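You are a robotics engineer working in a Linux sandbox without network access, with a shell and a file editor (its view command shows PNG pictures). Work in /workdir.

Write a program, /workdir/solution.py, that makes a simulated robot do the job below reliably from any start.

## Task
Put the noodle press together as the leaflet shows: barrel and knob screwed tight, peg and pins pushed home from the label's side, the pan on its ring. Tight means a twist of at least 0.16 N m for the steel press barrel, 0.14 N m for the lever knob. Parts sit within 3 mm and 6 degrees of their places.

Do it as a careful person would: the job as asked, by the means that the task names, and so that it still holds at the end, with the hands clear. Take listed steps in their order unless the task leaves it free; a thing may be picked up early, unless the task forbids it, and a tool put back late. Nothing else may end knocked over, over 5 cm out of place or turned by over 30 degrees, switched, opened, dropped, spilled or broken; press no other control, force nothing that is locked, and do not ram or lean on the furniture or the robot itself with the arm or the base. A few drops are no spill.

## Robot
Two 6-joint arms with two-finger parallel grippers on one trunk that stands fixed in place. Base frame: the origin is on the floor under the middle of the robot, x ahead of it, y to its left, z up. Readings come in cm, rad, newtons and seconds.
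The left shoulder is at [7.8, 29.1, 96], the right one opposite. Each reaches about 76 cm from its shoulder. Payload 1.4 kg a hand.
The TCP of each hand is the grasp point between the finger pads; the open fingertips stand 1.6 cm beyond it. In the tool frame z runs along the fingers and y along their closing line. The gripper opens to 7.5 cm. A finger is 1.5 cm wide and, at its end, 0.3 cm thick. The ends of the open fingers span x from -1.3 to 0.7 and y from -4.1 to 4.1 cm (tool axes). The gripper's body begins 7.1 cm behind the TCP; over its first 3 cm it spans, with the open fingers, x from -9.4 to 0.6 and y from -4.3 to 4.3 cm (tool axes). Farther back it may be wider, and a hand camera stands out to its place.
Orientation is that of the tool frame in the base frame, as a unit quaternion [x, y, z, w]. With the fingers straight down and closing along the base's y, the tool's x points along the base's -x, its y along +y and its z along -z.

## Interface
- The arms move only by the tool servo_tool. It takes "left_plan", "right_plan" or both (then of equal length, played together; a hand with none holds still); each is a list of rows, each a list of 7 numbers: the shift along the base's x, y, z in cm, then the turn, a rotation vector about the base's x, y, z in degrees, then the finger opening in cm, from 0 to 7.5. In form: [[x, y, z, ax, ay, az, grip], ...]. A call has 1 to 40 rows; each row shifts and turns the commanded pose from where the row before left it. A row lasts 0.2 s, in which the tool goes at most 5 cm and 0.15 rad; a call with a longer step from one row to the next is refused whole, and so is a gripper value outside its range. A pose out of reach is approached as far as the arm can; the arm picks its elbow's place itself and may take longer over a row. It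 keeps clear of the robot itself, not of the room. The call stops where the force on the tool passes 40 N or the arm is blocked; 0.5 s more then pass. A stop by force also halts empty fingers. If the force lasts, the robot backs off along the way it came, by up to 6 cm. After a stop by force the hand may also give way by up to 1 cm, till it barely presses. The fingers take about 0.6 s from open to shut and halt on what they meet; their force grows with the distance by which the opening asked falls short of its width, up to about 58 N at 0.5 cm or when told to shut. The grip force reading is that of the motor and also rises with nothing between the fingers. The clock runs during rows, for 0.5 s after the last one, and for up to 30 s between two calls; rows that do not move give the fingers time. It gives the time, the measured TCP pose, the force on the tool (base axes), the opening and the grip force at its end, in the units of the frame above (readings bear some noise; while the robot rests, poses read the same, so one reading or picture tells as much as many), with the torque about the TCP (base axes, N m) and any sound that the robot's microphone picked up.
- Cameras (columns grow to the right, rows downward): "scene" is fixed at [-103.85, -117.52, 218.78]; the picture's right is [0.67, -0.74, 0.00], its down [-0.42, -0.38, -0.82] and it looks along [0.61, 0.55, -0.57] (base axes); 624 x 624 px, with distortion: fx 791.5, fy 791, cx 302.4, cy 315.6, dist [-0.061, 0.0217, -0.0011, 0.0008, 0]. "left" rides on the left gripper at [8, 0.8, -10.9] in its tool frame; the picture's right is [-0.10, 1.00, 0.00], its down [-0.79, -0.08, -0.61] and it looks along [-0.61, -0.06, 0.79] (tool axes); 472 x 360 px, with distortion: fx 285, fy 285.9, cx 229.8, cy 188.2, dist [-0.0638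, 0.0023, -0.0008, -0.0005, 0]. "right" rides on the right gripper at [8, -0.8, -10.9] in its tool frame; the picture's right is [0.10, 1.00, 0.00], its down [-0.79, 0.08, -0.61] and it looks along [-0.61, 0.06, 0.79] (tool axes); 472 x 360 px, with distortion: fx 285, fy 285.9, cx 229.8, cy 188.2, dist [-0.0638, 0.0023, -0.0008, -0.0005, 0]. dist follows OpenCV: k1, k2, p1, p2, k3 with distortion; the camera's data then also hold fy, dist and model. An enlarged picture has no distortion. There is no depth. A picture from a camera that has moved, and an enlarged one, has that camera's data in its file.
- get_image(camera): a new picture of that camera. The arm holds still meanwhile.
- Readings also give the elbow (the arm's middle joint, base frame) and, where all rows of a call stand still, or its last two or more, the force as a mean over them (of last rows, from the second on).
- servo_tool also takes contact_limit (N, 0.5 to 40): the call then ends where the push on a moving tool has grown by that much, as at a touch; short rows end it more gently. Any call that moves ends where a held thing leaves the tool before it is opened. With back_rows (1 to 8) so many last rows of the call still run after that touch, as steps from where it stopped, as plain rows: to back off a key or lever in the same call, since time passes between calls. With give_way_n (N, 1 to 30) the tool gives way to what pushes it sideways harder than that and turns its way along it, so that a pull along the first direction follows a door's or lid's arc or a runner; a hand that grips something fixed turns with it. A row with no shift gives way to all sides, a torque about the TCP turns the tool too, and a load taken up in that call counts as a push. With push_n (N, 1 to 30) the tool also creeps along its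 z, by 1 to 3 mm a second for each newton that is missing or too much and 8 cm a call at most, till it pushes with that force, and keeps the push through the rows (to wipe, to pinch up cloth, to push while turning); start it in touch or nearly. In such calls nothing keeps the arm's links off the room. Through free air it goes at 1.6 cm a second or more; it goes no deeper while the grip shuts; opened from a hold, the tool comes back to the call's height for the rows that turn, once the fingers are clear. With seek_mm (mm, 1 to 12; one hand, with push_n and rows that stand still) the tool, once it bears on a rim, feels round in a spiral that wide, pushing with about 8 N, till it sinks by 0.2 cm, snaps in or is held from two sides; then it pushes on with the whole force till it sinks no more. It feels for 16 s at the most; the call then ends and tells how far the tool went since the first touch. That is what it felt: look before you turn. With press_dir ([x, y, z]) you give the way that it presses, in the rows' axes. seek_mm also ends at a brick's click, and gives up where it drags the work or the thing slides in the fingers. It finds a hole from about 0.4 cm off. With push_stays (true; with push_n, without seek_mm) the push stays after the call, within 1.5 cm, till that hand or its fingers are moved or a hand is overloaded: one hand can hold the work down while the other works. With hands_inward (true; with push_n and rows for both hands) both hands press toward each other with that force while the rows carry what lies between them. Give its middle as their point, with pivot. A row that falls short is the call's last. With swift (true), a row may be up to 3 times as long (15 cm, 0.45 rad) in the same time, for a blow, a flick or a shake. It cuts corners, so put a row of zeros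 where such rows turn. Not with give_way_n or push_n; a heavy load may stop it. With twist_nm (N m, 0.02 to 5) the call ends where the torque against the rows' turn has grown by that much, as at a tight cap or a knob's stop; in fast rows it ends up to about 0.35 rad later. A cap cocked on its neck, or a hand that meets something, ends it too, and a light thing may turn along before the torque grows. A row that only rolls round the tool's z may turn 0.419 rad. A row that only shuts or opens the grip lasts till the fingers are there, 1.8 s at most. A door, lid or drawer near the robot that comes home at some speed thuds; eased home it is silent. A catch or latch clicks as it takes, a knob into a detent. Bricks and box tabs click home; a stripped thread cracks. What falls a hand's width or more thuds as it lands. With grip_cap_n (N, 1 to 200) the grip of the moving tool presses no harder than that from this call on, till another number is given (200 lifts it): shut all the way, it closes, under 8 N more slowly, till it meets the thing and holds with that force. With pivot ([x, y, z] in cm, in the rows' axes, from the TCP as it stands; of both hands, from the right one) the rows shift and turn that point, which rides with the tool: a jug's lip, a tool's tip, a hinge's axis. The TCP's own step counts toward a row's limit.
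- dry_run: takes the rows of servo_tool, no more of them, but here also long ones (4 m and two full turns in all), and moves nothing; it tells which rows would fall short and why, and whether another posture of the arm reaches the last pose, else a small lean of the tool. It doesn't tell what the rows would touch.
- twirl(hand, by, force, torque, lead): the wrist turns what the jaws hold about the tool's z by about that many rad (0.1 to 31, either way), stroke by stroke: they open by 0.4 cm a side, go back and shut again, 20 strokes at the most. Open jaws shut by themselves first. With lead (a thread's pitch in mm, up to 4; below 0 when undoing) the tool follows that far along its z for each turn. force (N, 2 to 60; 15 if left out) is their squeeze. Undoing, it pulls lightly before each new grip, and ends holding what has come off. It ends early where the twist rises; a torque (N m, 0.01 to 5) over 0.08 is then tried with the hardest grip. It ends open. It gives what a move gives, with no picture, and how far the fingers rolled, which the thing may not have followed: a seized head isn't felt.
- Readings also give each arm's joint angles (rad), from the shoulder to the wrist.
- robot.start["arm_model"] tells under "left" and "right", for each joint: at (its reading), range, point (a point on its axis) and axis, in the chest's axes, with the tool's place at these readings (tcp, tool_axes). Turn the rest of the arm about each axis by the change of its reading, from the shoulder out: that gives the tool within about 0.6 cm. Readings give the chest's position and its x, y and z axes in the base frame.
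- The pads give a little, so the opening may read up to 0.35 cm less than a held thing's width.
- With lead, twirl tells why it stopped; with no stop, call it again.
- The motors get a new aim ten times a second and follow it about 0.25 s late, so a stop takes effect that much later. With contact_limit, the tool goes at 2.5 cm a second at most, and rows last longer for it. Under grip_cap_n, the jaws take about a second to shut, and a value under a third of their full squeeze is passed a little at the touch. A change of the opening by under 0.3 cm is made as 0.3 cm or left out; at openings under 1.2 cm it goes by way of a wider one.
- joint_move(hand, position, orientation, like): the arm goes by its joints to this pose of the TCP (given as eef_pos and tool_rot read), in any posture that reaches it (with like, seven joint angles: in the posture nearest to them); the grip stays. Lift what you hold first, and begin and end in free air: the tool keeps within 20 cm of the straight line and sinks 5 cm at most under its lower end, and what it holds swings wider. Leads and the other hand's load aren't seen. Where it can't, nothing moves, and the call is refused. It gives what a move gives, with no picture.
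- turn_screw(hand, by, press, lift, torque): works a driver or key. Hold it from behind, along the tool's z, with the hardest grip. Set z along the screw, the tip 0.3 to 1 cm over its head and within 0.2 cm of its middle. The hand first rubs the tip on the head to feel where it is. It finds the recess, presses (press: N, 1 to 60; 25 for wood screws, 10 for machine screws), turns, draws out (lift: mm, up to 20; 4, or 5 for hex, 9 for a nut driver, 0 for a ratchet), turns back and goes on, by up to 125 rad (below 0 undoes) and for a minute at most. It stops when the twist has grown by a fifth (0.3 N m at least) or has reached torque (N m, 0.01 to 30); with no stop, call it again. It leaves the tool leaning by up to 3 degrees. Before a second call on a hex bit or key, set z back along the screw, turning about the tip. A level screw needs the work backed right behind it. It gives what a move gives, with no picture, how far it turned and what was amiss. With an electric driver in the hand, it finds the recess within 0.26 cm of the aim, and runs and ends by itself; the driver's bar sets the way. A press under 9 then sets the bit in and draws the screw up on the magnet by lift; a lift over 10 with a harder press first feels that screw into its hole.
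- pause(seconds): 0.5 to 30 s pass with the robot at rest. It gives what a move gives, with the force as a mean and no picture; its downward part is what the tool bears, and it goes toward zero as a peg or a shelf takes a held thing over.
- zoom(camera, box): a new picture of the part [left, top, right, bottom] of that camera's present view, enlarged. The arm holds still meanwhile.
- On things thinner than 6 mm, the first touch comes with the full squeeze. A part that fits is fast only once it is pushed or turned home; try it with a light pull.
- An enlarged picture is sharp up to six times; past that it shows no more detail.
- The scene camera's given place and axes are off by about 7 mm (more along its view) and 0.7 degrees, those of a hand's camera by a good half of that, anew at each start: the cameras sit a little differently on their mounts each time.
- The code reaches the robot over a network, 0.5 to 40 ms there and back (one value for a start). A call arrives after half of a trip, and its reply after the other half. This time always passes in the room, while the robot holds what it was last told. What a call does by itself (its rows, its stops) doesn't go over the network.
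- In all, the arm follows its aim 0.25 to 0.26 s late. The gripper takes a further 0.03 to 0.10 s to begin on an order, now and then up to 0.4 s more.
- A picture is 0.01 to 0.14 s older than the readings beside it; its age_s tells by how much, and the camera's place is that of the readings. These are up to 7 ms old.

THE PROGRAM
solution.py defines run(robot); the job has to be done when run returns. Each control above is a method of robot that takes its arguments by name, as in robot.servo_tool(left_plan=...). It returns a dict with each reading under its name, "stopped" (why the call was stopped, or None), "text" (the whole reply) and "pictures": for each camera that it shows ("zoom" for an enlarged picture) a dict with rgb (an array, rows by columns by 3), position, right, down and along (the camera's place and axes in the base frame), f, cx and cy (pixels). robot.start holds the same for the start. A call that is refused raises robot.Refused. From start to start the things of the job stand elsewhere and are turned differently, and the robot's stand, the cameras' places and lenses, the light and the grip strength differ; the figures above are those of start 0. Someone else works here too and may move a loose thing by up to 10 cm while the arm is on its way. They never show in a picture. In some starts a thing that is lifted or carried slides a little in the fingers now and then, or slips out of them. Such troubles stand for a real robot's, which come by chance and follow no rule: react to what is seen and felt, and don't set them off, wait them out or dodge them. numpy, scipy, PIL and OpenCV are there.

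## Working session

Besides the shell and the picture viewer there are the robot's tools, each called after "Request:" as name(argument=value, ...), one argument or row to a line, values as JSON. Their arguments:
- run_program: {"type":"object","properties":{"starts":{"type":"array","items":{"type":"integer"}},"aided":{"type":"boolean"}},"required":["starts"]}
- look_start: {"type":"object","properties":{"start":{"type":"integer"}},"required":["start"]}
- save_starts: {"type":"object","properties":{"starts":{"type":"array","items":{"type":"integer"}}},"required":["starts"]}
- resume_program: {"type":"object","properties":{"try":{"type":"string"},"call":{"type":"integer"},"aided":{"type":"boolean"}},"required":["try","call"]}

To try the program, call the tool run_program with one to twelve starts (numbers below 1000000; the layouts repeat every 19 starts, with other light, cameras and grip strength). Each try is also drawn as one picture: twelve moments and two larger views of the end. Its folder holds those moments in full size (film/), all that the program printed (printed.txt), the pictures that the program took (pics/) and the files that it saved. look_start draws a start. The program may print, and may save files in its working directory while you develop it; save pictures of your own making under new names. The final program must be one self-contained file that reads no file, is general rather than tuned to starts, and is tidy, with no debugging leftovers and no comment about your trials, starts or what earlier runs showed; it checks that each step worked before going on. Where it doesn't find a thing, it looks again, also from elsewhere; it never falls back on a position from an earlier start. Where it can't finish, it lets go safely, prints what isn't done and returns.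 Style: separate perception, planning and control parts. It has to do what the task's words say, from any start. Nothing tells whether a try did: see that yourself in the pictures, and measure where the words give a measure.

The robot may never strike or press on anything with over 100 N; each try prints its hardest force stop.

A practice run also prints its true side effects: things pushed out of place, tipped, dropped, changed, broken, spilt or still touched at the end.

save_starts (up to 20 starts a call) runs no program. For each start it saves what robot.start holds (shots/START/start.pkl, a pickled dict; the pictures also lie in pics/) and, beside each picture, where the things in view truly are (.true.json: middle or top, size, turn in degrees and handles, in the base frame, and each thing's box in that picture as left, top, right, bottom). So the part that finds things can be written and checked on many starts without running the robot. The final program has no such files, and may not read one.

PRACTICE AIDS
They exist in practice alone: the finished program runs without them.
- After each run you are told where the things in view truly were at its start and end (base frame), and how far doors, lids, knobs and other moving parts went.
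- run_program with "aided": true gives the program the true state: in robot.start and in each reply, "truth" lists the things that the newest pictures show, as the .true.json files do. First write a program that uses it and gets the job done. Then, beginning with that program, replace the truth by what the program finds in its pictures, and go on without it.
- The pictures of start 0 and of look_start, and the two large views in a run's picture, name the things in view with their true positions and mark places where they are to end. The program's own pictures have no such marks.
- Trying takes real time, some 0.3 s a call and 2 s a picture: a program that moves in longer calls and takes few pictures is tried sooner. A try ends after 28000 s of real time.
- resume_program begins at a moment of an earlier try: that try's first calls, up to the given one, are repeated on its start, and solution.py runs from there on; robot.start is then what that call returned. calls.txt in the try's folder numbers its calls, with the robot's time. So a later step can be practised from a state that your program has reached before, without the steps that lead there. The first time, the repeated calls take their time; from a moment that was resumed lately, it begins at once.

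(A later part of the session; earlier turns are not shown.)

```bash
cd /workdir && cat src/a_geometry.py src/b_kinematics.py
```

```text
"""Assemble the noodle press with two soft arms.

Parts of this file: geometry and part models, kinematics, perception, planning, control, the job.
Lengths are in cm, angles in rad, poses are 4 x 4 matrices in the base frame.
"""
import itertools

import cv2
import numpy as np
from scipy.spatial import ConvexHull, cKDTree
from scipy.spatial.transform import Rotation

# ======================================================================================
# Geometry
# ======================================================================================

BENCH = 74.0
X, Y, Z = np.eye(3)
DEG = np.pi / 180


def frame(rotation=None, origin=None):
    pose = np.eye(4)
    if rotation is not None:
        pose[:3, :3] = rotation
    if origin is not None:
        pose[:3, 3] = origin
    return pose


def shift(x, y, z):
    return frame(origin=(x, y, z))


def turn(axis, angle):
    return frame(cv2.Rodrigues(np.asarray(axis, float) * angle)[0])


def twist(v):
    """Pose from a shift and a rotation vector."""
    return frame(cv2.Rodrigues(np.array(v[3:], float))[0], v[:3])


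def untwist(pose):
    return np.r_[pose[:3, 3], Rotation.from_matrix(pose[:3, :3]).as_rotvec()]


def inv(pose):
    return frame(pose[:3, :3].T, -pose[:3, :3].T @ pose[:3, 3])


def apply(pose, points):
    return np.asarray(points) @ pose[:3, :3].T + pose[:3, 3]


def on_bench(x, y, yaw):
    return shift(x, y, BENCH) @ turn(Z, yaw)


def yaw_of(pose):
    return np.arctan2(pose[1, 0], pose[0, 0])


def wrap(angle, period=2 * np.pi):
    return (angle + period / 2) % period - period / 2


def blend(a, b, t):
    """The pose a share t of the way from a to b."""
    return a @ twist(t * untwist(inv(a) @ b))


def norm(v):
    return np.linalg.norm(v, axis=-1)


class Shape:
    """A thing as the edges that a camera can see and the convex solids that it fills."""

    STEP = 0.08

    def __init__(self):
        self.points, self.tangents = np.zeros((0, 3)), np.zeros((0, 3))
        self.cones, self.hulls, self.planes = [], [], []
        self.skin = np.zeros((0, 3))
        self.middle, self.radius = np.zeros(3), 0.0

    def _sample(self, a, b):
        length = norm(b - a)
        n = max(1, int(length / self.STEP) - 1)
        return a + np.outer((np.arange(n) + 1) / (n + 1), b - a), np.tile((b - a) / length, (n, 1))

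    def _add(self, points, tangents):
        self.points = np.vstack([self.points, points])
        self.tangents = np.vstack([self.tangents, tangents])
        return self

    def line(self, *corners):
        for a, b in zip(corners, corners[1:]):
            self._add(*self._sample(np.array(a, float), np.array(b, float)))
        return self

    def loop(self, corners):
        return self.line(*corners, corners[0])

    def ring(self, centre, radius, axis=2):
        a = np.linspace(0, 2 * np.pi, int(2 * np.pi * radius / self.STEP), endpoint=False)[:, None]
        u, v = np.eye(3)[(axis + 1) % 3], np.eye(3)[(axis + 2) % 3]
        return self._add(centre + radius * (np.cos(a) * u + np.sin(a) * v), np.cos(a) * v - np.sin(a) * u)

    def solid(self, corners):
        corners = np.array(corners, float)
        hull = ConvexHull(corners)
        self.hulls.append(corners[hull.vertices])
        self.planes.append(np.unique(np.round(hull.equations, 4), axis=0))
        skin = [self.skin, self.hulls[-1]]
        for a, b in corners[hull.simplices[:, :2]]:
            skin.append(np.linspace(a, b, 2 + int(norm(b - a) / 1.2)))
        skin = np.vstack(skin)
        self.skin = skin[np.sort(np.unique(np.floor(skin / 0.9 + 0.5), axis=0, return_index=True)[1])]
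        every = np.vstack(self.hulls)
        self.middle = (every.min(0) + every.max(0)) / 2
        self.radius = norm(every - self.middle).max()
        return self

    def prism(self, outline, low, high, axis=2, solid=True, edges=True):
        a, b = (np.insert(np.array(outline, float), axis, h, 1) for h in (low, high))
        if edges:
            self.loop(a).loop(b)
            for pair in zip(a, b):
                self.line(*pair)
        return self.solid(np.vstack([a, b])) if solid else self

    def box(self, x0, x1, y0, y1, z0, z1, **options):
        return self.prism(oblong(x0, x1, y0, y1), z0, z1, **options)

    def lathe(self, profile, rings, axis=2, at=(0, 0, 0)):
        """A round solid from (radius, height) pairs; rings names the pairs that show as edges."""
        at, e = np.array(at, float), np.eye(3)
        a = np.arange(12)[:, None] * np.pi / 6
        circle = np.cos(a) * e[(axis + 1) % 3] + np.sin(a) * e[(axis + 2) % 3]
        self.cones += [(at, e[axis], *p, *q) for p, q in zip(profile, profile[1:])]
        for i in rings:
            self.ring(at + e[axis] * profile[i][1], profile[i][0], axis)
        return self.solid(np.vstack([at + e[axis] * h + r * circle for r, h in profile]))

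    def edges(self, eye):
        """Points and tangents of the sharp edges and of the outlines as seen from the eye."""
        found = [(self.points, self.tangents)]
        for at, axis, r0, h0, r1, h1 in self.cones:
            height = (eye - at) @ axis
            out = eye - at - height * axis
            c = (r0 + (r1 - r0) / (h1 - h0) * (height - h0)) / max(norm(out), 1e-6)
            if abs(c) < 0.98:
                out = out / norm(out)
                side = np.sqrt(1 - c * c) * np.cross(axis, out)
                for u in (c * out + side, c * out - side):
                    found.append(self._sample(at + axis * h0 + r0 * u, at + axis * h1 + r1 * u))
        return np.vstack([f[0] for f in found]), np.vstack([f[1] for f in found])

    def hides(self, eye, points, grow):
        """Which points lie behind the solids (grown by a margin) as seen from the eye."""
        hidden = np.zeros(len(points), bool)
        for planes in self.planes:
            a = points @ planes[:, :3].T + planes[:, 3] - grow
            b = eye @ planes[:, :3].T + planes[:, 3] - grow
            t = a / np.where(a == b, 1e-9, a - b)
            enters, leaves = np.where(a > 0, t, 0).max(1), np.where(b > 0, t, 1).min(1)
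            hidden |= ~((a > 0) & (b > 0)).any(1) & (enters < leaves)
        return hidden

    def distance(self, points):
        """Signed distance to the solids; off a corner it comes out somewhat short."""
        return np.min([(points @ p[:, :3].T + p[:, 3]).max(-1) for p in self.planes], axis=0)


def oblong(x0, x1, y0, y1):
    return [(x0, y0), (x1, y0), (x1, y1), (x0, y1)]


def hexagon(across, x=0.0):
    a = np.arange(6) * np.pi / 3
    return across / np.sqrt(3) * np.c_[np.cos(a), np.sin(a)] + (x, 0)


def at_height(outline, z):
    return np.insert(np.array(outline, float), 2, z, 1)


# ======================================================================================
# Part models. Standing things have their origin under their middle; the peg and the pins
# lie along their y axis, tip ahead. The stand's post is at -x and its label at -y.
# ======================================================================================

def stand_shape():
    s = Shape().box(-15, 15, -7.5, 7.5, 0, 1.4).box(-14, 14, -4, 4, 7.15, 11.4)
    s.box(-11.5, -7.95, -0.9, 0.9, 11.4, 18.4).box(-11.5, -10.86, -0.9, 0.9, 18.4, 19.85)
    s.loop(at_height(hexagon(5.15, 4), 11.4))
    s.loop([(-5.45, -4, 7.7), (1.6, -4, 7.7), (1.6, -4, 10.55), (-5.45, -4, 10.55)])
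    for side in (1, -1):
        s.prism([(-6.15, 1.4), (6.15, 1.4), (4.05, 7.15), (-4.05, 7.15)], side * 10.38, side * 12.9, axis=0)
        s.loop(at_height(oblong(-11.53, -7.47, side * 0.97, side * 2.63), 11.4))
        s.ring((-9.5, side * 4, 9.9), 0.43, axis=1)
    return s


def upright_shape():
    s = Shape().box(-2, 2, -0.8, 0.8, 0.15, 15).box(-1.2, 1.2, -0.8, 0.8, 15, 16.85)
    for y, z in itertools.product((-0.8, 0.8), (1.5, 11.3)):
        s.ring((0, y, z), 0.43, axis=1)
    return s


def plunger_shape():
    s = Shape().lathe([(1.75, 0.1), (1.75, 7.5)], [0, 1])
    for side in (1, -1):
        s.box(-1.3, 1.3, side * 0.95, side * 1.75, 6.9, 10.1).ring((0, side * 1.75, 8.8), 0.43, axis=1)
    return s


def lever_shape():
    thick = [(10.5, 0), (-13.42, 0), (-14.05, 0.63), (-14.05, 1.97), (-13.42, 2.6), (2.75, 2.6), (10.5, 1.6)]
    s = Shape().prism(thick[1:] + [(14.05, 1.6), (14.05, 0)], -0.9, 0.9, axis=1, solid=False)
    s.prism(thick, -0.9, 0.9, axis=1, edges=False).box(10.5, 14.05, -0.9, 0.9, 0, 1.6, edges=False)
    s.lathe([(0.3, 1.6), (0.3, 2.55)], [1], at=(12.45, 0, 0))
    arc = np.linspace(-np.pi / 2, np.pi / 2, 6)
    for y in (-0.9, 0.9):
        s.ring((-12.75, y, 1.3), 0.43, axis=1)
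        s.loop([(0.77 + k * (0.3 + 0.43 * np.cos(a)), y, 1.3 + k * 0.43 * np.sin(a)) for k in (1, -1) for a in arc])
    return s


def head_shape():
    s = Shape().box(-2.1, 2.1, -3.8, 3.8, 0, 1.8)
    for side, z in itertools.product((1, -1), (0, 1.8)):
        s.loop(at_height(oblong(-1.35, 1.35, side * 0.85, side * 2.76), z))
    return s


def pin_shape(length, head):
    """Origin at the underside of the head."""
    tip = length - head
    s = Shape().lathe([(0.8, -head), (0.8, 0)], [0, 1], axis=1)
    return s.lathe([(0.4, 0), (0.4, tip - 0.55), (0.13, tip)], [2], axis=1)


def knob_shape():
    s = Shape().lathe([(0.9, 0), (0.9, 1.3)], [0])
    return s.lathe([(1.2, 1.4), (1.6, 1.77), (1.6, 3.0), (1.2, 3.35), (0.3, 3.5)], [1, 2])


def gripper_shape(width):
    """What the hand's own camera sees of the gripper, in the tool frame."""
    s = Shape().box(-9.4, 0.8, -5, 5, -8.5, -5.5, edges=False)
    levels = [(-0.9, 0.0, 0.35, 1.65), (-3.6, 0.0, 1.3, -1.0), (-9.4, 0.1, 3.2, -4.5), (-9.4, 0.1, 3.2, -6.6)]
    for side, part in itertools.product((1, -1), (levels[:2], levels[1:])):
        s.solid([(x, side * (width / 2 + y), z) for back, *ys, z in part for x in (back, 0.8) for y in ys])
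    return s


SHAPES = {
    "stand": stand_shape(),
    "die": Shape().prism(hexagon(4.8), 0.1, 1.65).lathe([(2.06, 1.7), (2.06, 2.5)], [0, 1]).ring((0, 0, 2.5), 1.77),
    "barrel": (Shape().lathe([(2.52, 0), (2.52, 0.8)], [0, 1]).lathe([(2.29, 0.9), (2.29, 5)], [1])
               .ring((0, 0, 5), 1.77)),
    "plunger": plunger_shape(),
    "upright": upright_shape(),
    "peg": pin_shape(10.2, 1.65),
    "lever": lever_shape(),
    "pin": pin_shape(7.4, 1.8),
    "head": head_shape(),
    "knob": knob_shape(),
    "pan": Shape().lathe([(4.3, 0), (4.9, 1.2), (5.2, 4)], [0, 2]).box(-0.7, 0.7, -12.2, -5.2, 2.6, 4),
    "rest": Shape().box(-7, 7, -2.2, 2.2, 0, 2),
    "block": Shape().box(-4, 4, -6, 6, 0, 2.6),
    "leaflet": (Shape().prism([(-9.65, 0), (9.65, 0), (3.75, 26.5)], -21, 21, axis=0, edges=False)
                .loop([(-21, -9.65, 0), (21, -9.65, 0), (21, 3.75, 26.5), (-21, 3.75, 26.5)])),
}


# ======================================================================================
# Kinematics
# ======================================================================================

HANDS = ("left", "right")
SIDE = {"left": 1.0, "right": -1.0}
JOINT_LOW = np.array([-2.583, -1.536, 0.035, -1.536, 0.035, -2.059])
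JOINT_HIGH = np.array([3.019, 2.059, 3.054, 1.536, 3.107, 2.059])
SHOULDER, UPPER_ARM, FOREARM, ELBOW_OFFSET, WRIST_LINK = 2.0, 26.4, 24.5, 6.0, 7.4
TOOL_AHEAD, TOOL_ASIDE = 16.63, 4.4


def arm_base(hand):
    return np.array([6.0, 30.0 * SIDE[hand], 96.0])


def linkage(hand, q):
    """Tool poses and the points of the arm (shoulder, elbow, wrist hinge, wrist) for joint angles."""
    q, side = np.asarray(q, float), SIDE[hand]
    swing = -side * q[..., 0]
    out = np.stack([np.cos(swing), np.sin(swing), 0 * swing], -1)
    across = np.stack([-np.sin(swing), np.cos(swing), 0 * swing], -1)
    pitch = np.cumsum(q[..., 1:4], -1)[..., None]
    ahead = out[..., None, :] * np.sin(pitch) + Z * np.cos(pitch)
    below = out[..., None, :] * np.cos(pitch) - Z * np.sin(pitch)
    shoulder = arm_base(hand) + SHOULDER * out
    elbow = shoulder + UPPER_ARM * ahead[..., 0, :]
    hinge = elbow + FOREARM * ahead[..., 1, :] - ELBOW_OFFSET * below[..., 1, :]
    wrist = hinge + WRIST_LINK * ahead[..., 2, :]
    sway, roll = q[..., 4:5], -side * q[..., 5:6]
    z = ahead[..., 2, :] * np.sin(sway) - side * across * np.cos(sway)
    x0 = below[..., 2, :]
    y0 = across * np.sin(sway) + side * ahead[..., 2, :] * np.cos(sway)
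    x, y = x0 * np.cos(roll) + y0 * np.sin(roll), y0 * np.cos(roll) - x0 * np.sin(roll)
    tool = np.zeros(q.shape[:-1] + (4, 4))
    tool[..., :3, :] = np.stack([x, y, z, wrist + TOOL_AHEAD * z + TOOL_ASIDE * x], -1)
    tool[..., 3, 3] = 1
    return tool, dict(shoulder=shoulder, elbow=elbow, hinge=hinge, wrist=wrist,
                      across=across, sway_axis=x0, elbow_back=-below[..., 1, :])


def forward(hand, q):
    return linkage(hand, q)[0]


def inverse(hand, tool):
    """Joint angles for tool poses; NaN where a pose is out of reach."""
    side = SIDE[hand]
    x, z, p = tool[..., :3, 0], tool[..., :3, 2], tool[..., :3, 3]
    wrist = p - TOOL_AHEAD * z - TOOL_ASIDE * x - arm_base(hand)
    swing = np.arctan2(wrist[..., 1], wrist[..., 0])
    c, s = np.cos(swing), np.sin(swing)
    pitch = (np.arctan2(z[..., 0] * c + z[..., 1] * s, z[..., 2]) + 0.5) % (2 * np.pi) - 0.5
    sway = np.arccos(np.clip(side * (z[..., 0] * s - z[..., 1] * c), -1, 1))
    out = np.hypot(wrist[..., 0], wrist[..., 1]) - SHOULDER - WRIST_LINK * np.sin(pitch)
    up = wrist[..., 2] - WRIST_LINK * np.cos(pitch)
    lower = np.hypot(FOREARM, ELBOW_OFFSET)
    k = (out ** 2 + up ** 2 - UPPER_ARM ** 2 - lower ** 2) / (2 * UPPER_ARM * lower)
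    bend = np.arccos(np.where(np.abs(k) < 1, k, np.nan))
    lift = np.arctan2(out, up) - np.arctan2(lower * np.sin(bend), UPPER_ARM + lower * np.cos(bend))
    elbow = bend + np.arctan2(ELBOW_OFFSET, FOREARM)
    x0 = np.stack([np.cos(pitch) * c, np.cos(pitch) * s, -np.sin(pitch)], -1)
    roll = -side * np.arctan2((np.cross(x0, x) * z).sum(-1), (x0 * x).sum(-1))
    return np.stack([-side * swing, lift, elbow, pitch - lift - elbow, sway, roll], -1)


def jacobian(hand, q, point=np.zeros(3)):
    """How a point on the tool shifts (cm) and the tool turns for each joint, in base axes."""
    tools = forward(hand, q + 1e-6 * np.eye(7, 6, -1))
    places, spins = tools[:, :3] @ np.r_[point, 1], tools[1:, :3, :3] @ tools[0, :3, :3].T
    return np.vstack([(places[1:] - places[0]).T, spins[:, 2, 1], spins[:, 0, 2], spins[:, 1, 0]]) * 1e6


def pose_error(tool, target, point=np.zeros(3)):
    """The shift of a point on the tool and the turn that lead to the target, in base axes."""
    spin = Rotation.from_matrix(target[:3, :3] @ tool[:3, :3].T).as_rotvec()
    return np.r_[apply(target, point) - apply(tool, point), spin]


def joint_room(q):
    """How far joint angles are from their ends, a stretched elbow and a folded wrist."""
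    low, high = np.maximum(JOINT_LOW, [-9, -9, 0.5, -9, 0.3, -9]), np.minimum(JOINT_HIGH, [9, 9, 9, 9, 2.84, 9])
    return np.nan_to_num(np.minimum(q - low, high - q), nan=-1.0).min(-1)


def joint_sag(hand, q):
    """How far the links bend beyond the motors' readings under the arm's own weight."""
    tool, at = linkage(hand, q)
    weights = [(12.0, (at["shoulder"] + at["elbow"]) / 2), (10.0, (at["elbow"] + at["hinge"]) / 2),
               (9.0, at["wrist"]), (7.0, tool[..., :3, :] @ np.array([-4, 0, -9, 1.0]))]
    joints = [(at["shoulder"], at["across"], 0.04), (at["elbow"], at["across"], 0.08), (at["hinge"], at["across"], 0.2),
              (at["wrist"], -SIDE[hand] * at["sway_axis"], 0.7)]
    sag = np.zeros(np.shape(q))
    for j, (point, axis, give) in enumerate(joints):
        lever = sum(w * (c - point) for w, c in weights[j:]) / 100
        sag[..., j + 1] = give * DEG * (lever[..., 0] * axis[..., 1] - lever[..., 1] * axis[..., 0])
    return sag


FINGER_BALLS = np.array([(x, r, z, r) for z, r, xs in [
    (1.42, 0.18, (-0.7, 0, 0.57)), (0.75, 0.27, (-1.35, -0.45, 0.48)), (0.0, 0.4, (-1.95, -0.8, 0.35)),
    (-1.0, 0.6, (-2.7, -1.3, 0.15)), (-2.2, 0.83, (-3.6, -1.9, -0.1)), (-3.5, 1.15, (-4.5, -2.5, -0.4)),
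    (-5.2, 1.45, (-8.0, -5.5, -3.0, -0.7))] for x in xs])
HAND_BALLS = np.array(
    [(x, y, -7.0, 1.5) for x in (-8.0, -4.4, -0.8) for y in (-3.8, -1.3, 1.3, 3.8)]
    + [(-4.4, 0, z, 3.1) for z in (-10, -13.5, -17)] + [(-8.2, 0, -9.5, 2.0)]
    + [(x, 0, -11.6, 1.0) for x in (0.5, 3, 5.5)] + [(8.7, 0, -11.6, 2.2)])


def hand_balls(width):
    """Balls (x, y, z, radius) that cover the gripper and its camera, in the tool frame."""
    finger = FINGER_BALLS + (0, width / 2, 0, 0)
    return np.vstack([finger, finger * (1, -1, 1, 1), HAND_BALLS])


def arm_balls(hand, q, riding):
    """Centres and radii of balls that cover the arm, after those that ride on the tool."""
    tool, at = linkage(hand, q)
    crank = at["elbow"] + ELBOW_OFFSET * at["elbow_back"]
    links = [(at["wrist"] - d * at["sway_axis"], 3.7) for d in (5.5, 8.5)] + [(at["hinge"], 4.8)]
    links += [(crank + t * (at["hinge"] - crank), 3.9) for t in (0.8, 0.6, 0.4, 0.2)] + [(crank, 5.0), (at["elbow"], 5.5)]
    links += [(at["shoulder"] + t * (at["elbow"] - at["shoulder"]), 4.5) for t in (0.75, 0.5, 0.25, 0.0)]
    carried = riding[:, :3] @ np.swapaxes(tool[..., :3, :3], -1, -2) + tool[..., None, :3, 3]
    return (np.concatenate([carried, np.stack([c for c, _ in links], -2)], -2),
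            np.r_[riding[:, 3], [r for _, r in links]])
```

```bash
cd /workdir && cat src/c1_vision.py
```

```text
# ======================================================================================
# Perception 1: fitting the models' edges to pictures
# ======================================================================================

class Unknown:
    """A vector that the pictures are to tell, with a normal prior around zero."""

    def __init__(self, spread):
        self.spread = np.array(spread, float)
        self.value = np.zeros(len(self.spread))


def spread6(shifts, turns):
    """Spreads of a pose from cm and degrees, each a number or one per axis."""
    return np.r_[np.broadcast_to(shifts, 3), np.broadcast_to(turns, 3) * DEG]


class Calibration:
    """What lies between an arm's readings and the true poses of its tool and camera."""

    PLAY = np.array([0.16, 0.07, 0.02, 0.03, 0.07, 0.07]) * DEG

    def __init__(self, hand):
        self.hand = hand
        self.offsets = Unknown(np.array([1.2, 1.5, 1.5, 2.5, 2.5, 2.5]) * DEG)
        self.footing = Unknown(spread6((0.9, 0.4, 0.5), (0.4, 0.8, 0.05)))
        self.mount = Unknown(spread6(0.35, 0.3))

    def base(self):
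        at = frame(origin=arm_base(self.hand))
        return at @ twist(self.footing.value) @ inv(at)

    def forward(self, q):
        return self.base() @ forward(self.hand, q)

    def inverse(self, tools):
        return inverse(self.hand, inv(self.base()) @ tools)

    def balls(self, q, riding):
        centres, radii = arm_balls(self.hand, q, riding)
        return apply(self.base(), centres), radii

    def true_joints(self, read, strain=0.0):
        return read + self.offsets.value + joint_sag(self.hand, read) - self.PLAY * strain

    def read_joints(self, true, strain=0.0):
        return 2 * true - self.true_joints(true, strain)


class Stance:
    """An arm as it stands at one moment."""

    def __init__(self, calibration, read, strain, width):
        self.calibration, self.hand, self.width = calibration, calibration.hand, width
        self.bent = calibration.true_joints(read, strain) - calibration.offsets.value
        self.slack = Unknown(spread6(0.05, 0.1))
        self.unknowns = [calibration.offsets, calibration.footing, self.slack]

    def joints(self):
        return self.bent + self.calibration.offsets.value

    def pose(self):
        return self.calibration.forward(self.joints()) @ twist(self.slack.value)

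    def balls(self):
        return self.calibration.balls(self.joints(), hand_balls(self.width))


class Body:
    """A thing of the job. It stands in the room or rides on a carrier: the stand or a hand."""

    def __init__(self, kind, pivot, spread, rest=None):
        self.kind, self.shape = kind, SHAPES[kind]
        self.put(pivot, spread, rest)

    def put(self, pivot, spread, rest=None, carrier=None):
        """Believe it at carrier * pivot * rest, give or take the spread about the pivot."""
        self.carrier, self.pivot, self.error = carrier, pivot, Unknown(spread)
        self.rest = np.eye(4) if rest is None else rest

    def loosen(self, spread):
        self.put(self.pivot @ twist(self.error.value), spread, self.rest, self.carrier)

    def local(self):
        return self.pivot @ twist(self.error.value) @ self.rest

    def chain(self, picture=None):
        """The carriers, a hand taken as it stood when the picture was made."""
        if self.carrier is None:
            return []
        if isinstance(self.carrier, Body):
            return [self.carrier]
        return [picture.stances[self.carrier.hand] if picture else self.carrier.stance]

    def pose(self, picture=None):
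        chain = self.chain(picture)
        return chain[0].pose() @ self.local() if chain else self.local()

    @property
    def unknowns(self):
        return [self.error]

    def middle(self):
        return apply(self.pose(), self.shape.middle)


def camera_pose(data):
    u, _, v = np.linalg.svd(np.array([data["right"], data["down"], data["along"]], float).T)
    return frame(u @ v, data["position"])


# Paints: the hue in degrees, its spread, and the least depth of colour.
HUES = {"green": (-135, 20, 0.08), "yellow": (-82, 17, 0.13), "brown": (-55, 11, 0.15), "red": (-20, 19, 0.15)}


class Picture:
    """A pinhole picture, with the arms' stances at its moment."""

    def __init__(self, data, camera, stances, mount, tool_read=None):
        self.camera, self.stances, self.mount = camera, stances, mount
        self.focal = np.array([data["f"], data.get("fy") or data["f"]], float)
        self.centre = np.array([data["cx"], data["cy"]], float) + PIXEL_SHIFT
        self.rgb = np.ascontiguousarray(data["rgb"][..., :3])
        if data.get("dist") is not None:
            self.rgb = cv2.undistort(self.rgb, self.intrinsics(), np.array(data["dist"], float))
        self.size = np.array(self.rgb.shape[1::-1])
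        self.given = camera_pose(data)
        self.stance = stances.get(camera)
        self.unknowns = [mount]
        if self.stance:
            self.given = inv(tool_read) @ self.given
            self.unknowns += self.stance.unknowns
            self.gripper = gripper_shape(self.stance.width)
        self._tones = self._paints = None

    def intrinsics(self):
        return np.array([[self.focal[0], 0, self.centre[0]], [0, self.focal[1], self.centre[1]], [0, 0, 1]])

    def pose(self):
        mounted = self.given @ twist(self.mount.value)
        return self.stance.pose() @ mounted if self.stance else mounted

    def view_of(self, body):
        return inv(self.pose()) @ body.pose(self)

    def project(self, points):
        return points[..., :2] / np.maximum(points[..., 2:], 1e-3) * self.focal + self.centre

    def tones(self):
        """Brightness and two colour differences; colour counts more, as shadows leave it alone."""
        if self._tones is None:
            mix = np.array([[0.33, 0.34, 0.33], [1.1, -1.1, 0], [-0.35, -0.35, 0.7]], np.float32)
            self._tones = cv2.GaussianBlur(cv2.transform(self.rgb.astype(np.float32), mix), (0, 0), 0.8)
        return self._tones

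    def paints(self):
        """How much each pixel looks like each paint, judged against the bench's green."""
        if self._paints is None:
            logs = np.log(cv2.GaussianBlur(self.rgb.astype(np.float32), (0, 0), 0.9) + 8)
            chroma, light = logs[..., ::2] - logs[..., 1:2], logs.mean(-1)
            greenish = (chroma[..., 0] < -0.09) & (chroma[..., 1] < -0.02) & (light > 3.9)
            bench = np.median(chroma[greenish], 0) if greenish.sum() > 3000 else np.float32([-0.21, -0.21])
            a, b = np.moveaxis(chroma - bench - 0.21, -1, 0)
            hue, depth = np.arctan2(b, a) / np.float32(DEG), np.hypot(a, b)
            paints = {name: np.clip((depth - least) / 0.07, 0, 1) * np.exp(-0.5 * (wrap(hue - mean, 360) / spread) ** 4)
                      for name, (mean, spread, least) in HUES.items()}
            paints["grey"] = np.clip((0.17 - depth) / 0.07, 0, 1)
            usual = cv2.blur(paints["green"] * light, (61, 61)) / (cv2.blur(paints["green"], (61, 61)) + 1e-4)
            odd = np.clip((np.abs(light - usual) - 0.12) / 0.4, 0, 1)
            paints["steel"] = np.maximum(np.minimum(paints["green"] + paints["grey"], 1) * odd, 0.7 * paints["grey"])
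            self._paints = {name: (255 * np.clip(p, 0, 1)).astype(np.uint8) for name, p in paints.items()}
        return self._paints

    def silhouette(self, shape, view, grow=0):
        mask = np.zeros(self.rgb.shape[:2], np.uint8)
        for hull in shape.hulls:
            seen = apply(view, hull)
            if seen[:, 2].max() > 2:
                seen[:, 2] = np.maximum(seen[:, 2], 1.0)
                cv2.fillConvexPoly(mask, cv2.convexHull(np.round(self.project(seen)).astype(np.int32)), 1)
        return cv2.dilate(mask, np.ones((2 * grow + 1,) * 2, np.uint8)) > 0

    def open_view(self, bodies, grow=2):
        """The pixels that show neither the robot nor any of the given bodies."""
        back = inv(self.pose())
        covered = self.silhouette(self.gripper, back @ self.stance.pose(), 5).astype(np.uint8)
        for centres, radii in [s.balls() for s in self.stances.values() if s is not self.stance]:
            for centre, radius in zip(apply(back, centres), radii):
                if centre[2] > max(radius, 0.5 * norm(centre[:2])):
                    size = 1.25 * (radius + 0.3) * self.focal[0] * norm(centre) / centre[2] ** 2
                    cv2.circle(covered, tuple(int(v) for v in self.project(centre)), int(size), 1, -1)
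        for body in bodies:
            covered |= self.silhouette(body.shape, self.view_of(body), grow)
        return covered == 0

    def contrast(self, pixels, normals, reach):
        """Along each normal, from -reach to reach: where the edges are and how strong, 0 to 1."""
        steps = np.arange(-reach - 2, reach + 3)
        line = pixels[:, None] + steps[:, None] * normals[:, None]
        profile = 0
        for aside in (-2, 0, 2):
            at = (line + aside * normals[:, None, ::-1] * (-1, 1)).astype(np.float32)
            profile = profile + cv2.remap(self.tones(), at, None, cv2.INTER_LINEAR, borderMode=cv2.BORDER_REPLICATE) / 3
        slope = norm(profile[:, 2:] - profile[:, :-2]) / 2
        before, here, after = slope[:, :-2], slope[:, 1:-1], slope[:, 2:]
        peak = (here > before) & (here >= after)
        places = steps[2:-2] + np.where(peak, 0.5 * (before - after) / np.minimum(before - 2 * here + after, -1e-6), 0)
        strength = np.maximum(here / (profile[:, 2:-2, 0] + 50) - 0.008, 0) * peak
        return places, strength / (strength + 0.025)

    def blocked(self, points, bodies):
        """Which points (camera frame) the robot or the given bodies hide."""
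        pose = self.pose()
        solids = [(b.shape, b.pose(self)) for b in bodies]
        if self.stance:
            solids.append((self.gripper, self.stance.pose()))
        balls = [s.balls() for hand, s in self.stances.items() if hand != self.camera]
        return hidden_from(pose[:3, 3], apply(pose, points), solids, balls)


def hidden_from(eye, points, solids, balls):
    """Which points lie behind posed shapes or behind sets of balls."""
    hidden = np.zeros(len(points), bool)
    ranges = norm(points - eye)
    rays = (points - eye) / ranges[:, None]
    for shape, pose in solids:
        middle = apply(pose, shape.middle) - eye
        near = ~hidden & (middle @ middle - (rays @ middle) ** 2 < (shape.radius + 0.2) ** 2)
        if near.any():
            back = inv(pose)
            hidden[near] = shape.hides(apply(back, eye), apply(back, points[near]), 0.06)
    for centres, radii in balls:
        ahead = rays @ (centres - eye).T
        along = np.clip(ahead, 0, ranges[:, None])
        hidden |= (((centres - eye) ** 2).sum(1) - 2 * along * ahead + along ** 2 < (1.15 * radii + 0.1) ** 2).any(1)
    return hidden


PIXEL_SHIFT = 0.0


def outline(picture, shape, view, others, most=350):
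    """Evenly spread edge points of a shape that are in view: model points and image normals."""
    eye = inv(view)[:3, 3]
    points, tangents = shape.edges(eye)
    seen = apply(view, points)
    pixels = picture.project(seen)
    along = picture.project(seen + Shape.STEP * tangents @ view[:3, :3].T) - pixels
    share = norm(along) / 3 * ((seen[:, 2] > 2) & (pixels > 5).all(1) & (pixels < picture.size - 6).all(1))
    share *= min(1.0, 2 * most / max(np.minimum(share, 1).sum(), 1))
    keep = np.flatnonzero(np.arange(len(points)) * 0.6180339887 % 1 < share)
    keep = keep[~shape.hides(eye, points[keep], -0.03)]
    keep = keep[~picture.blocked(seen[keep], others)]
    return points[keep], along[keep][:, ::-1] * (1, -1) / norm(along[keep])[:, None]


def edge_gradients(picture, view, points, normals):
    """Places of points along their normals, and how a twist of the body changes them."""
    seen = apply(view, points)
    pull = normals * picture.focal / seen[:, 2:]
    pull = np.c_[pull, -(pull * seen[:, :2]).sum(1) / seen[:, 2]] @ view[:3, :3]
    return (picture.project(seen) * normals).sum(1), np.c_[pull, np.cross(points, pull)]


def search_edges(strength, effect):
    """Cross-entropy search for the standard-normal error that lays most points on edges."""
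    _, sizes, axes = np.linalg.svd(effect, full_matrices=False)
    sizes = sizes / np.sqrt(len(effect))
    axes = axes[sizes > 0.6]
    if not len(axes):
        return np.zeros(effect.shape[1])
    effect = (effect @ axes.T).astype(np.float32)
    reach, rows = strength.shape[1] // 2, np.arange(len(effect))[:, None]
    random = np.random.default_rng(0)
    tries, scale = random.normal(size=(3000, len(axes))) * 1.3, np.full(len(axes), 0.6)
    for blur in np.geomspace(max(sizes[0] / 6, 1.0), 0.8, 5):
        field = np.zeros_like(strength, np.float32)
        for k in range(-int(2.5 * blur), int(2.5 * blur) + 1):
            np.maximum(field, np.roll(strength, k, 1) * np.exp(-0.5 * (k / blur) ** 2), out=field)
        field[:, [0, -1]] = field.mean()
        places = np.clip((effect @ tries.T.astype(np.float32) + reach + 0.5).astype(int), 0, 2 * reach)
        score = field[rows, places].mean(0) - 0.004 * (tries ** 2).sum(1)
        best = tries[np.argsort(-score)[:25]]
        scale = np.minimum(0.75 * scale, 1.5 * blur / sizes[:len(axes)])
        tries = np.vstack([best, np.repeat(best, 36, 0) + random.normal(size=(900, len(axes))) * scale])
    return best[0] @ axes


class Match:
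    """The edges of one body in one picture, found within a covariance of its expected view."""

    def __init__(self, picture, body, covariance, others):
        self.picture, self.body = picture, body
        self.quality, self.count = 0.0, 0
        expected = picture.view_of(body)
        root = np.linalg.cholesky(covariance + np.diag(spread6(0.02, 0.1) ** 2))
        error = np.zeros(6)
        for stage, width in enumerate((None, 2.5, 1.2)):
            view = expected @ twist(root @ error)
            if stage < 2:
                points, normals = outline(picture, body.shape, view, others, 150 if stage == 0 else 350)
            if len(points) < 12:
                return
            places, effect = edge_gradients(picture, view, points, normals)
            effect = effect @ root
            reach = int(np.clip(3 * norm(effect).mean() + 4, 6, 110)) if stage == 0 else 7
            offsets, strength = picture.contrast(picture.project(apply(view, points)), normals, reach)
            if stage == 0:
                error = search_edges(strength, effect)
                continue
            step, rows = np.zeros(6), np.arange(len(points))
            for tolerance in (width, 0.75 * width, 0.6 * width):
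                fit = strength * np.exp(-0.5 * ((offsets - (effect @ step)[:, None]) / tolerance) ** 2)
                pick = fit.argmax(1)
                weights, found = fit[rows, pick], offsets[rows, pick]
                step = np.linalg.solve(effect.T @ (effect * weights[:, None]) + np.eye(6),
                                       effect.T @ (weights * found) - error)
            error = error + step
        self.view, self.count = expected @ twist(root @ error), len(points)
        self.points, self.normals, self.places = points, normals, places + found
        self.weights = strength[rows, pick] * (np.abs(found - effect @ step) < 2.5)
        self.quality = self.agreement(self.view)

    def agreement(self, view=None):
        """The share of the edges in view that the picture bears out, 0 to 1."""
        view = self.picture.view_of(self.body) if view is None else view
        misses = self.places - edge_gradients(self.picture, view, self.points, self.normals)[0]
        return float((self.weights * np.exp(-0.5 * (misses / 1.3) ** 2)).mean())


class Adjustment:
    """Least squares over some unknowns, from any number of matches."""

    def __init__(self, unknowns):
        self.unknowns = list(dict.fromkeys(unknowns))
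        ends = np.cumsum([len(u.value) for u in self.unknowns])
        self.starts = {u: end - len(u.value) for u, end in zip(self.unknowns, ends)}
        self.prior = np.concatenate([u.spread for u in self.unknowns]) ** -2.0
        self.covariance = np.diag(1 / self.prior)

    def effect(self, picture, body):
        """The body's view, the columns that bear on it, and their effect as twists of the body."""
        view = picture.view_of(body)
        back, columns, twists = inv(view), [], []
        involved = picture.unknowns + body.unknowns + [u for c in body.chain(picture) for u in c.unknowns]
        for unknown in dict.fromkeys(involved):
            for i in range(len(unknown.value) if unknown in self.starts else 0):
                unknown.value[i] += 1e-5
                d = (back @ picture.view_of(body)) * 1e5
                unknown.value[i] -= 1e-5
                columns.append(self.starts[unknown] + i)
                twists.append([d[0, 3], d[1, 3], d[2, 3], d[2, 1], d[0, 2], d[1, 0]])
        return view, np.array(columns, int), np.array(twists).reshape(-1, 6).T

    def match(self, picture, body, bodies, inflate=1.0):
        _, columns, effect = self.effect(picture, body)
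        covariance = effect @ self.covariance[np.ix_(columns, columns)] @ effect.T
        return Match(picture, body, covariance * inflate ** 2, [b for b in bodies if b is not body])

    def solve(self, matches, tolerances=(20, 6, 2.5, 1.2, 1.0), rounds=2):
        for _ in range(rounds):
            terms = []
            for m in matches:
                view, columns, effect = self.effect(m.picture, m.body)
                places, gradients = edge_gradients(m.picture, view, m.points, m.normals)
                terms.append((columns, gradients @ effect, m.places - places, m.weights * min(1.0, 100 / m.count)))
            values = np.concatenate([u.value for u in self.unknowns])
            step = np.zeros(len(values))
            for tolerance in tolerances:
                information, pull = np.diag(self.prior), -self.prior * values
                for columns, gradients, misses, weights in terms:
                    weights = weights / (1 + ((misses - gradients @ step[columns]) / tolerance) ** 2) ** 1.5
                    information[np.ix_(columns, columns)] += gradients.T @ (gradients * weights[:, None])
                    pull[columns] += gradients.T @ (weights * misses)
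                step = np.linalg.solve(information, pull)
            for unknown, start in self.starts.items():
                unknown.value += step[start:start + len(unknown.value)]
            tolerances = tolerances[-3:]
        self.covariance = np.linalg.inv(information)


def fit(pictures, targets, bodies, also=(), rounds=2):
    """Fit the targets' poses to the pictures; gives each target's (quality, number of edge points)."""
    adjustment = Adjustment([b.error for b in targets] + list(also))
    matches = []
    for body, picture in itertools.product(targets, pictures):
        match = adjustment.match(picture, body, bodies, 1.5 if matches else 1.0)
        if match.quality > 0.25:
            matches.append(match)
            adjustment.solve(matches, rounds=1)
    for _ in range(rounds - 1):
        matches = [adjustment.match(p, b, bodies, 3.0) for p in pictures for b in targets]
        matches = [m for m in matches if m.count]
        adjustment.solve([m for m in matches if m.quality > 0.2])
    result = {}
    for body in targets:
        own = [m for m in matches if m.body is body]
        count = sum(m.count for m in own)
        result[body] = (sum(m.agreement() * m.count for m in own) / max(count, 1), count)
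    return result
```

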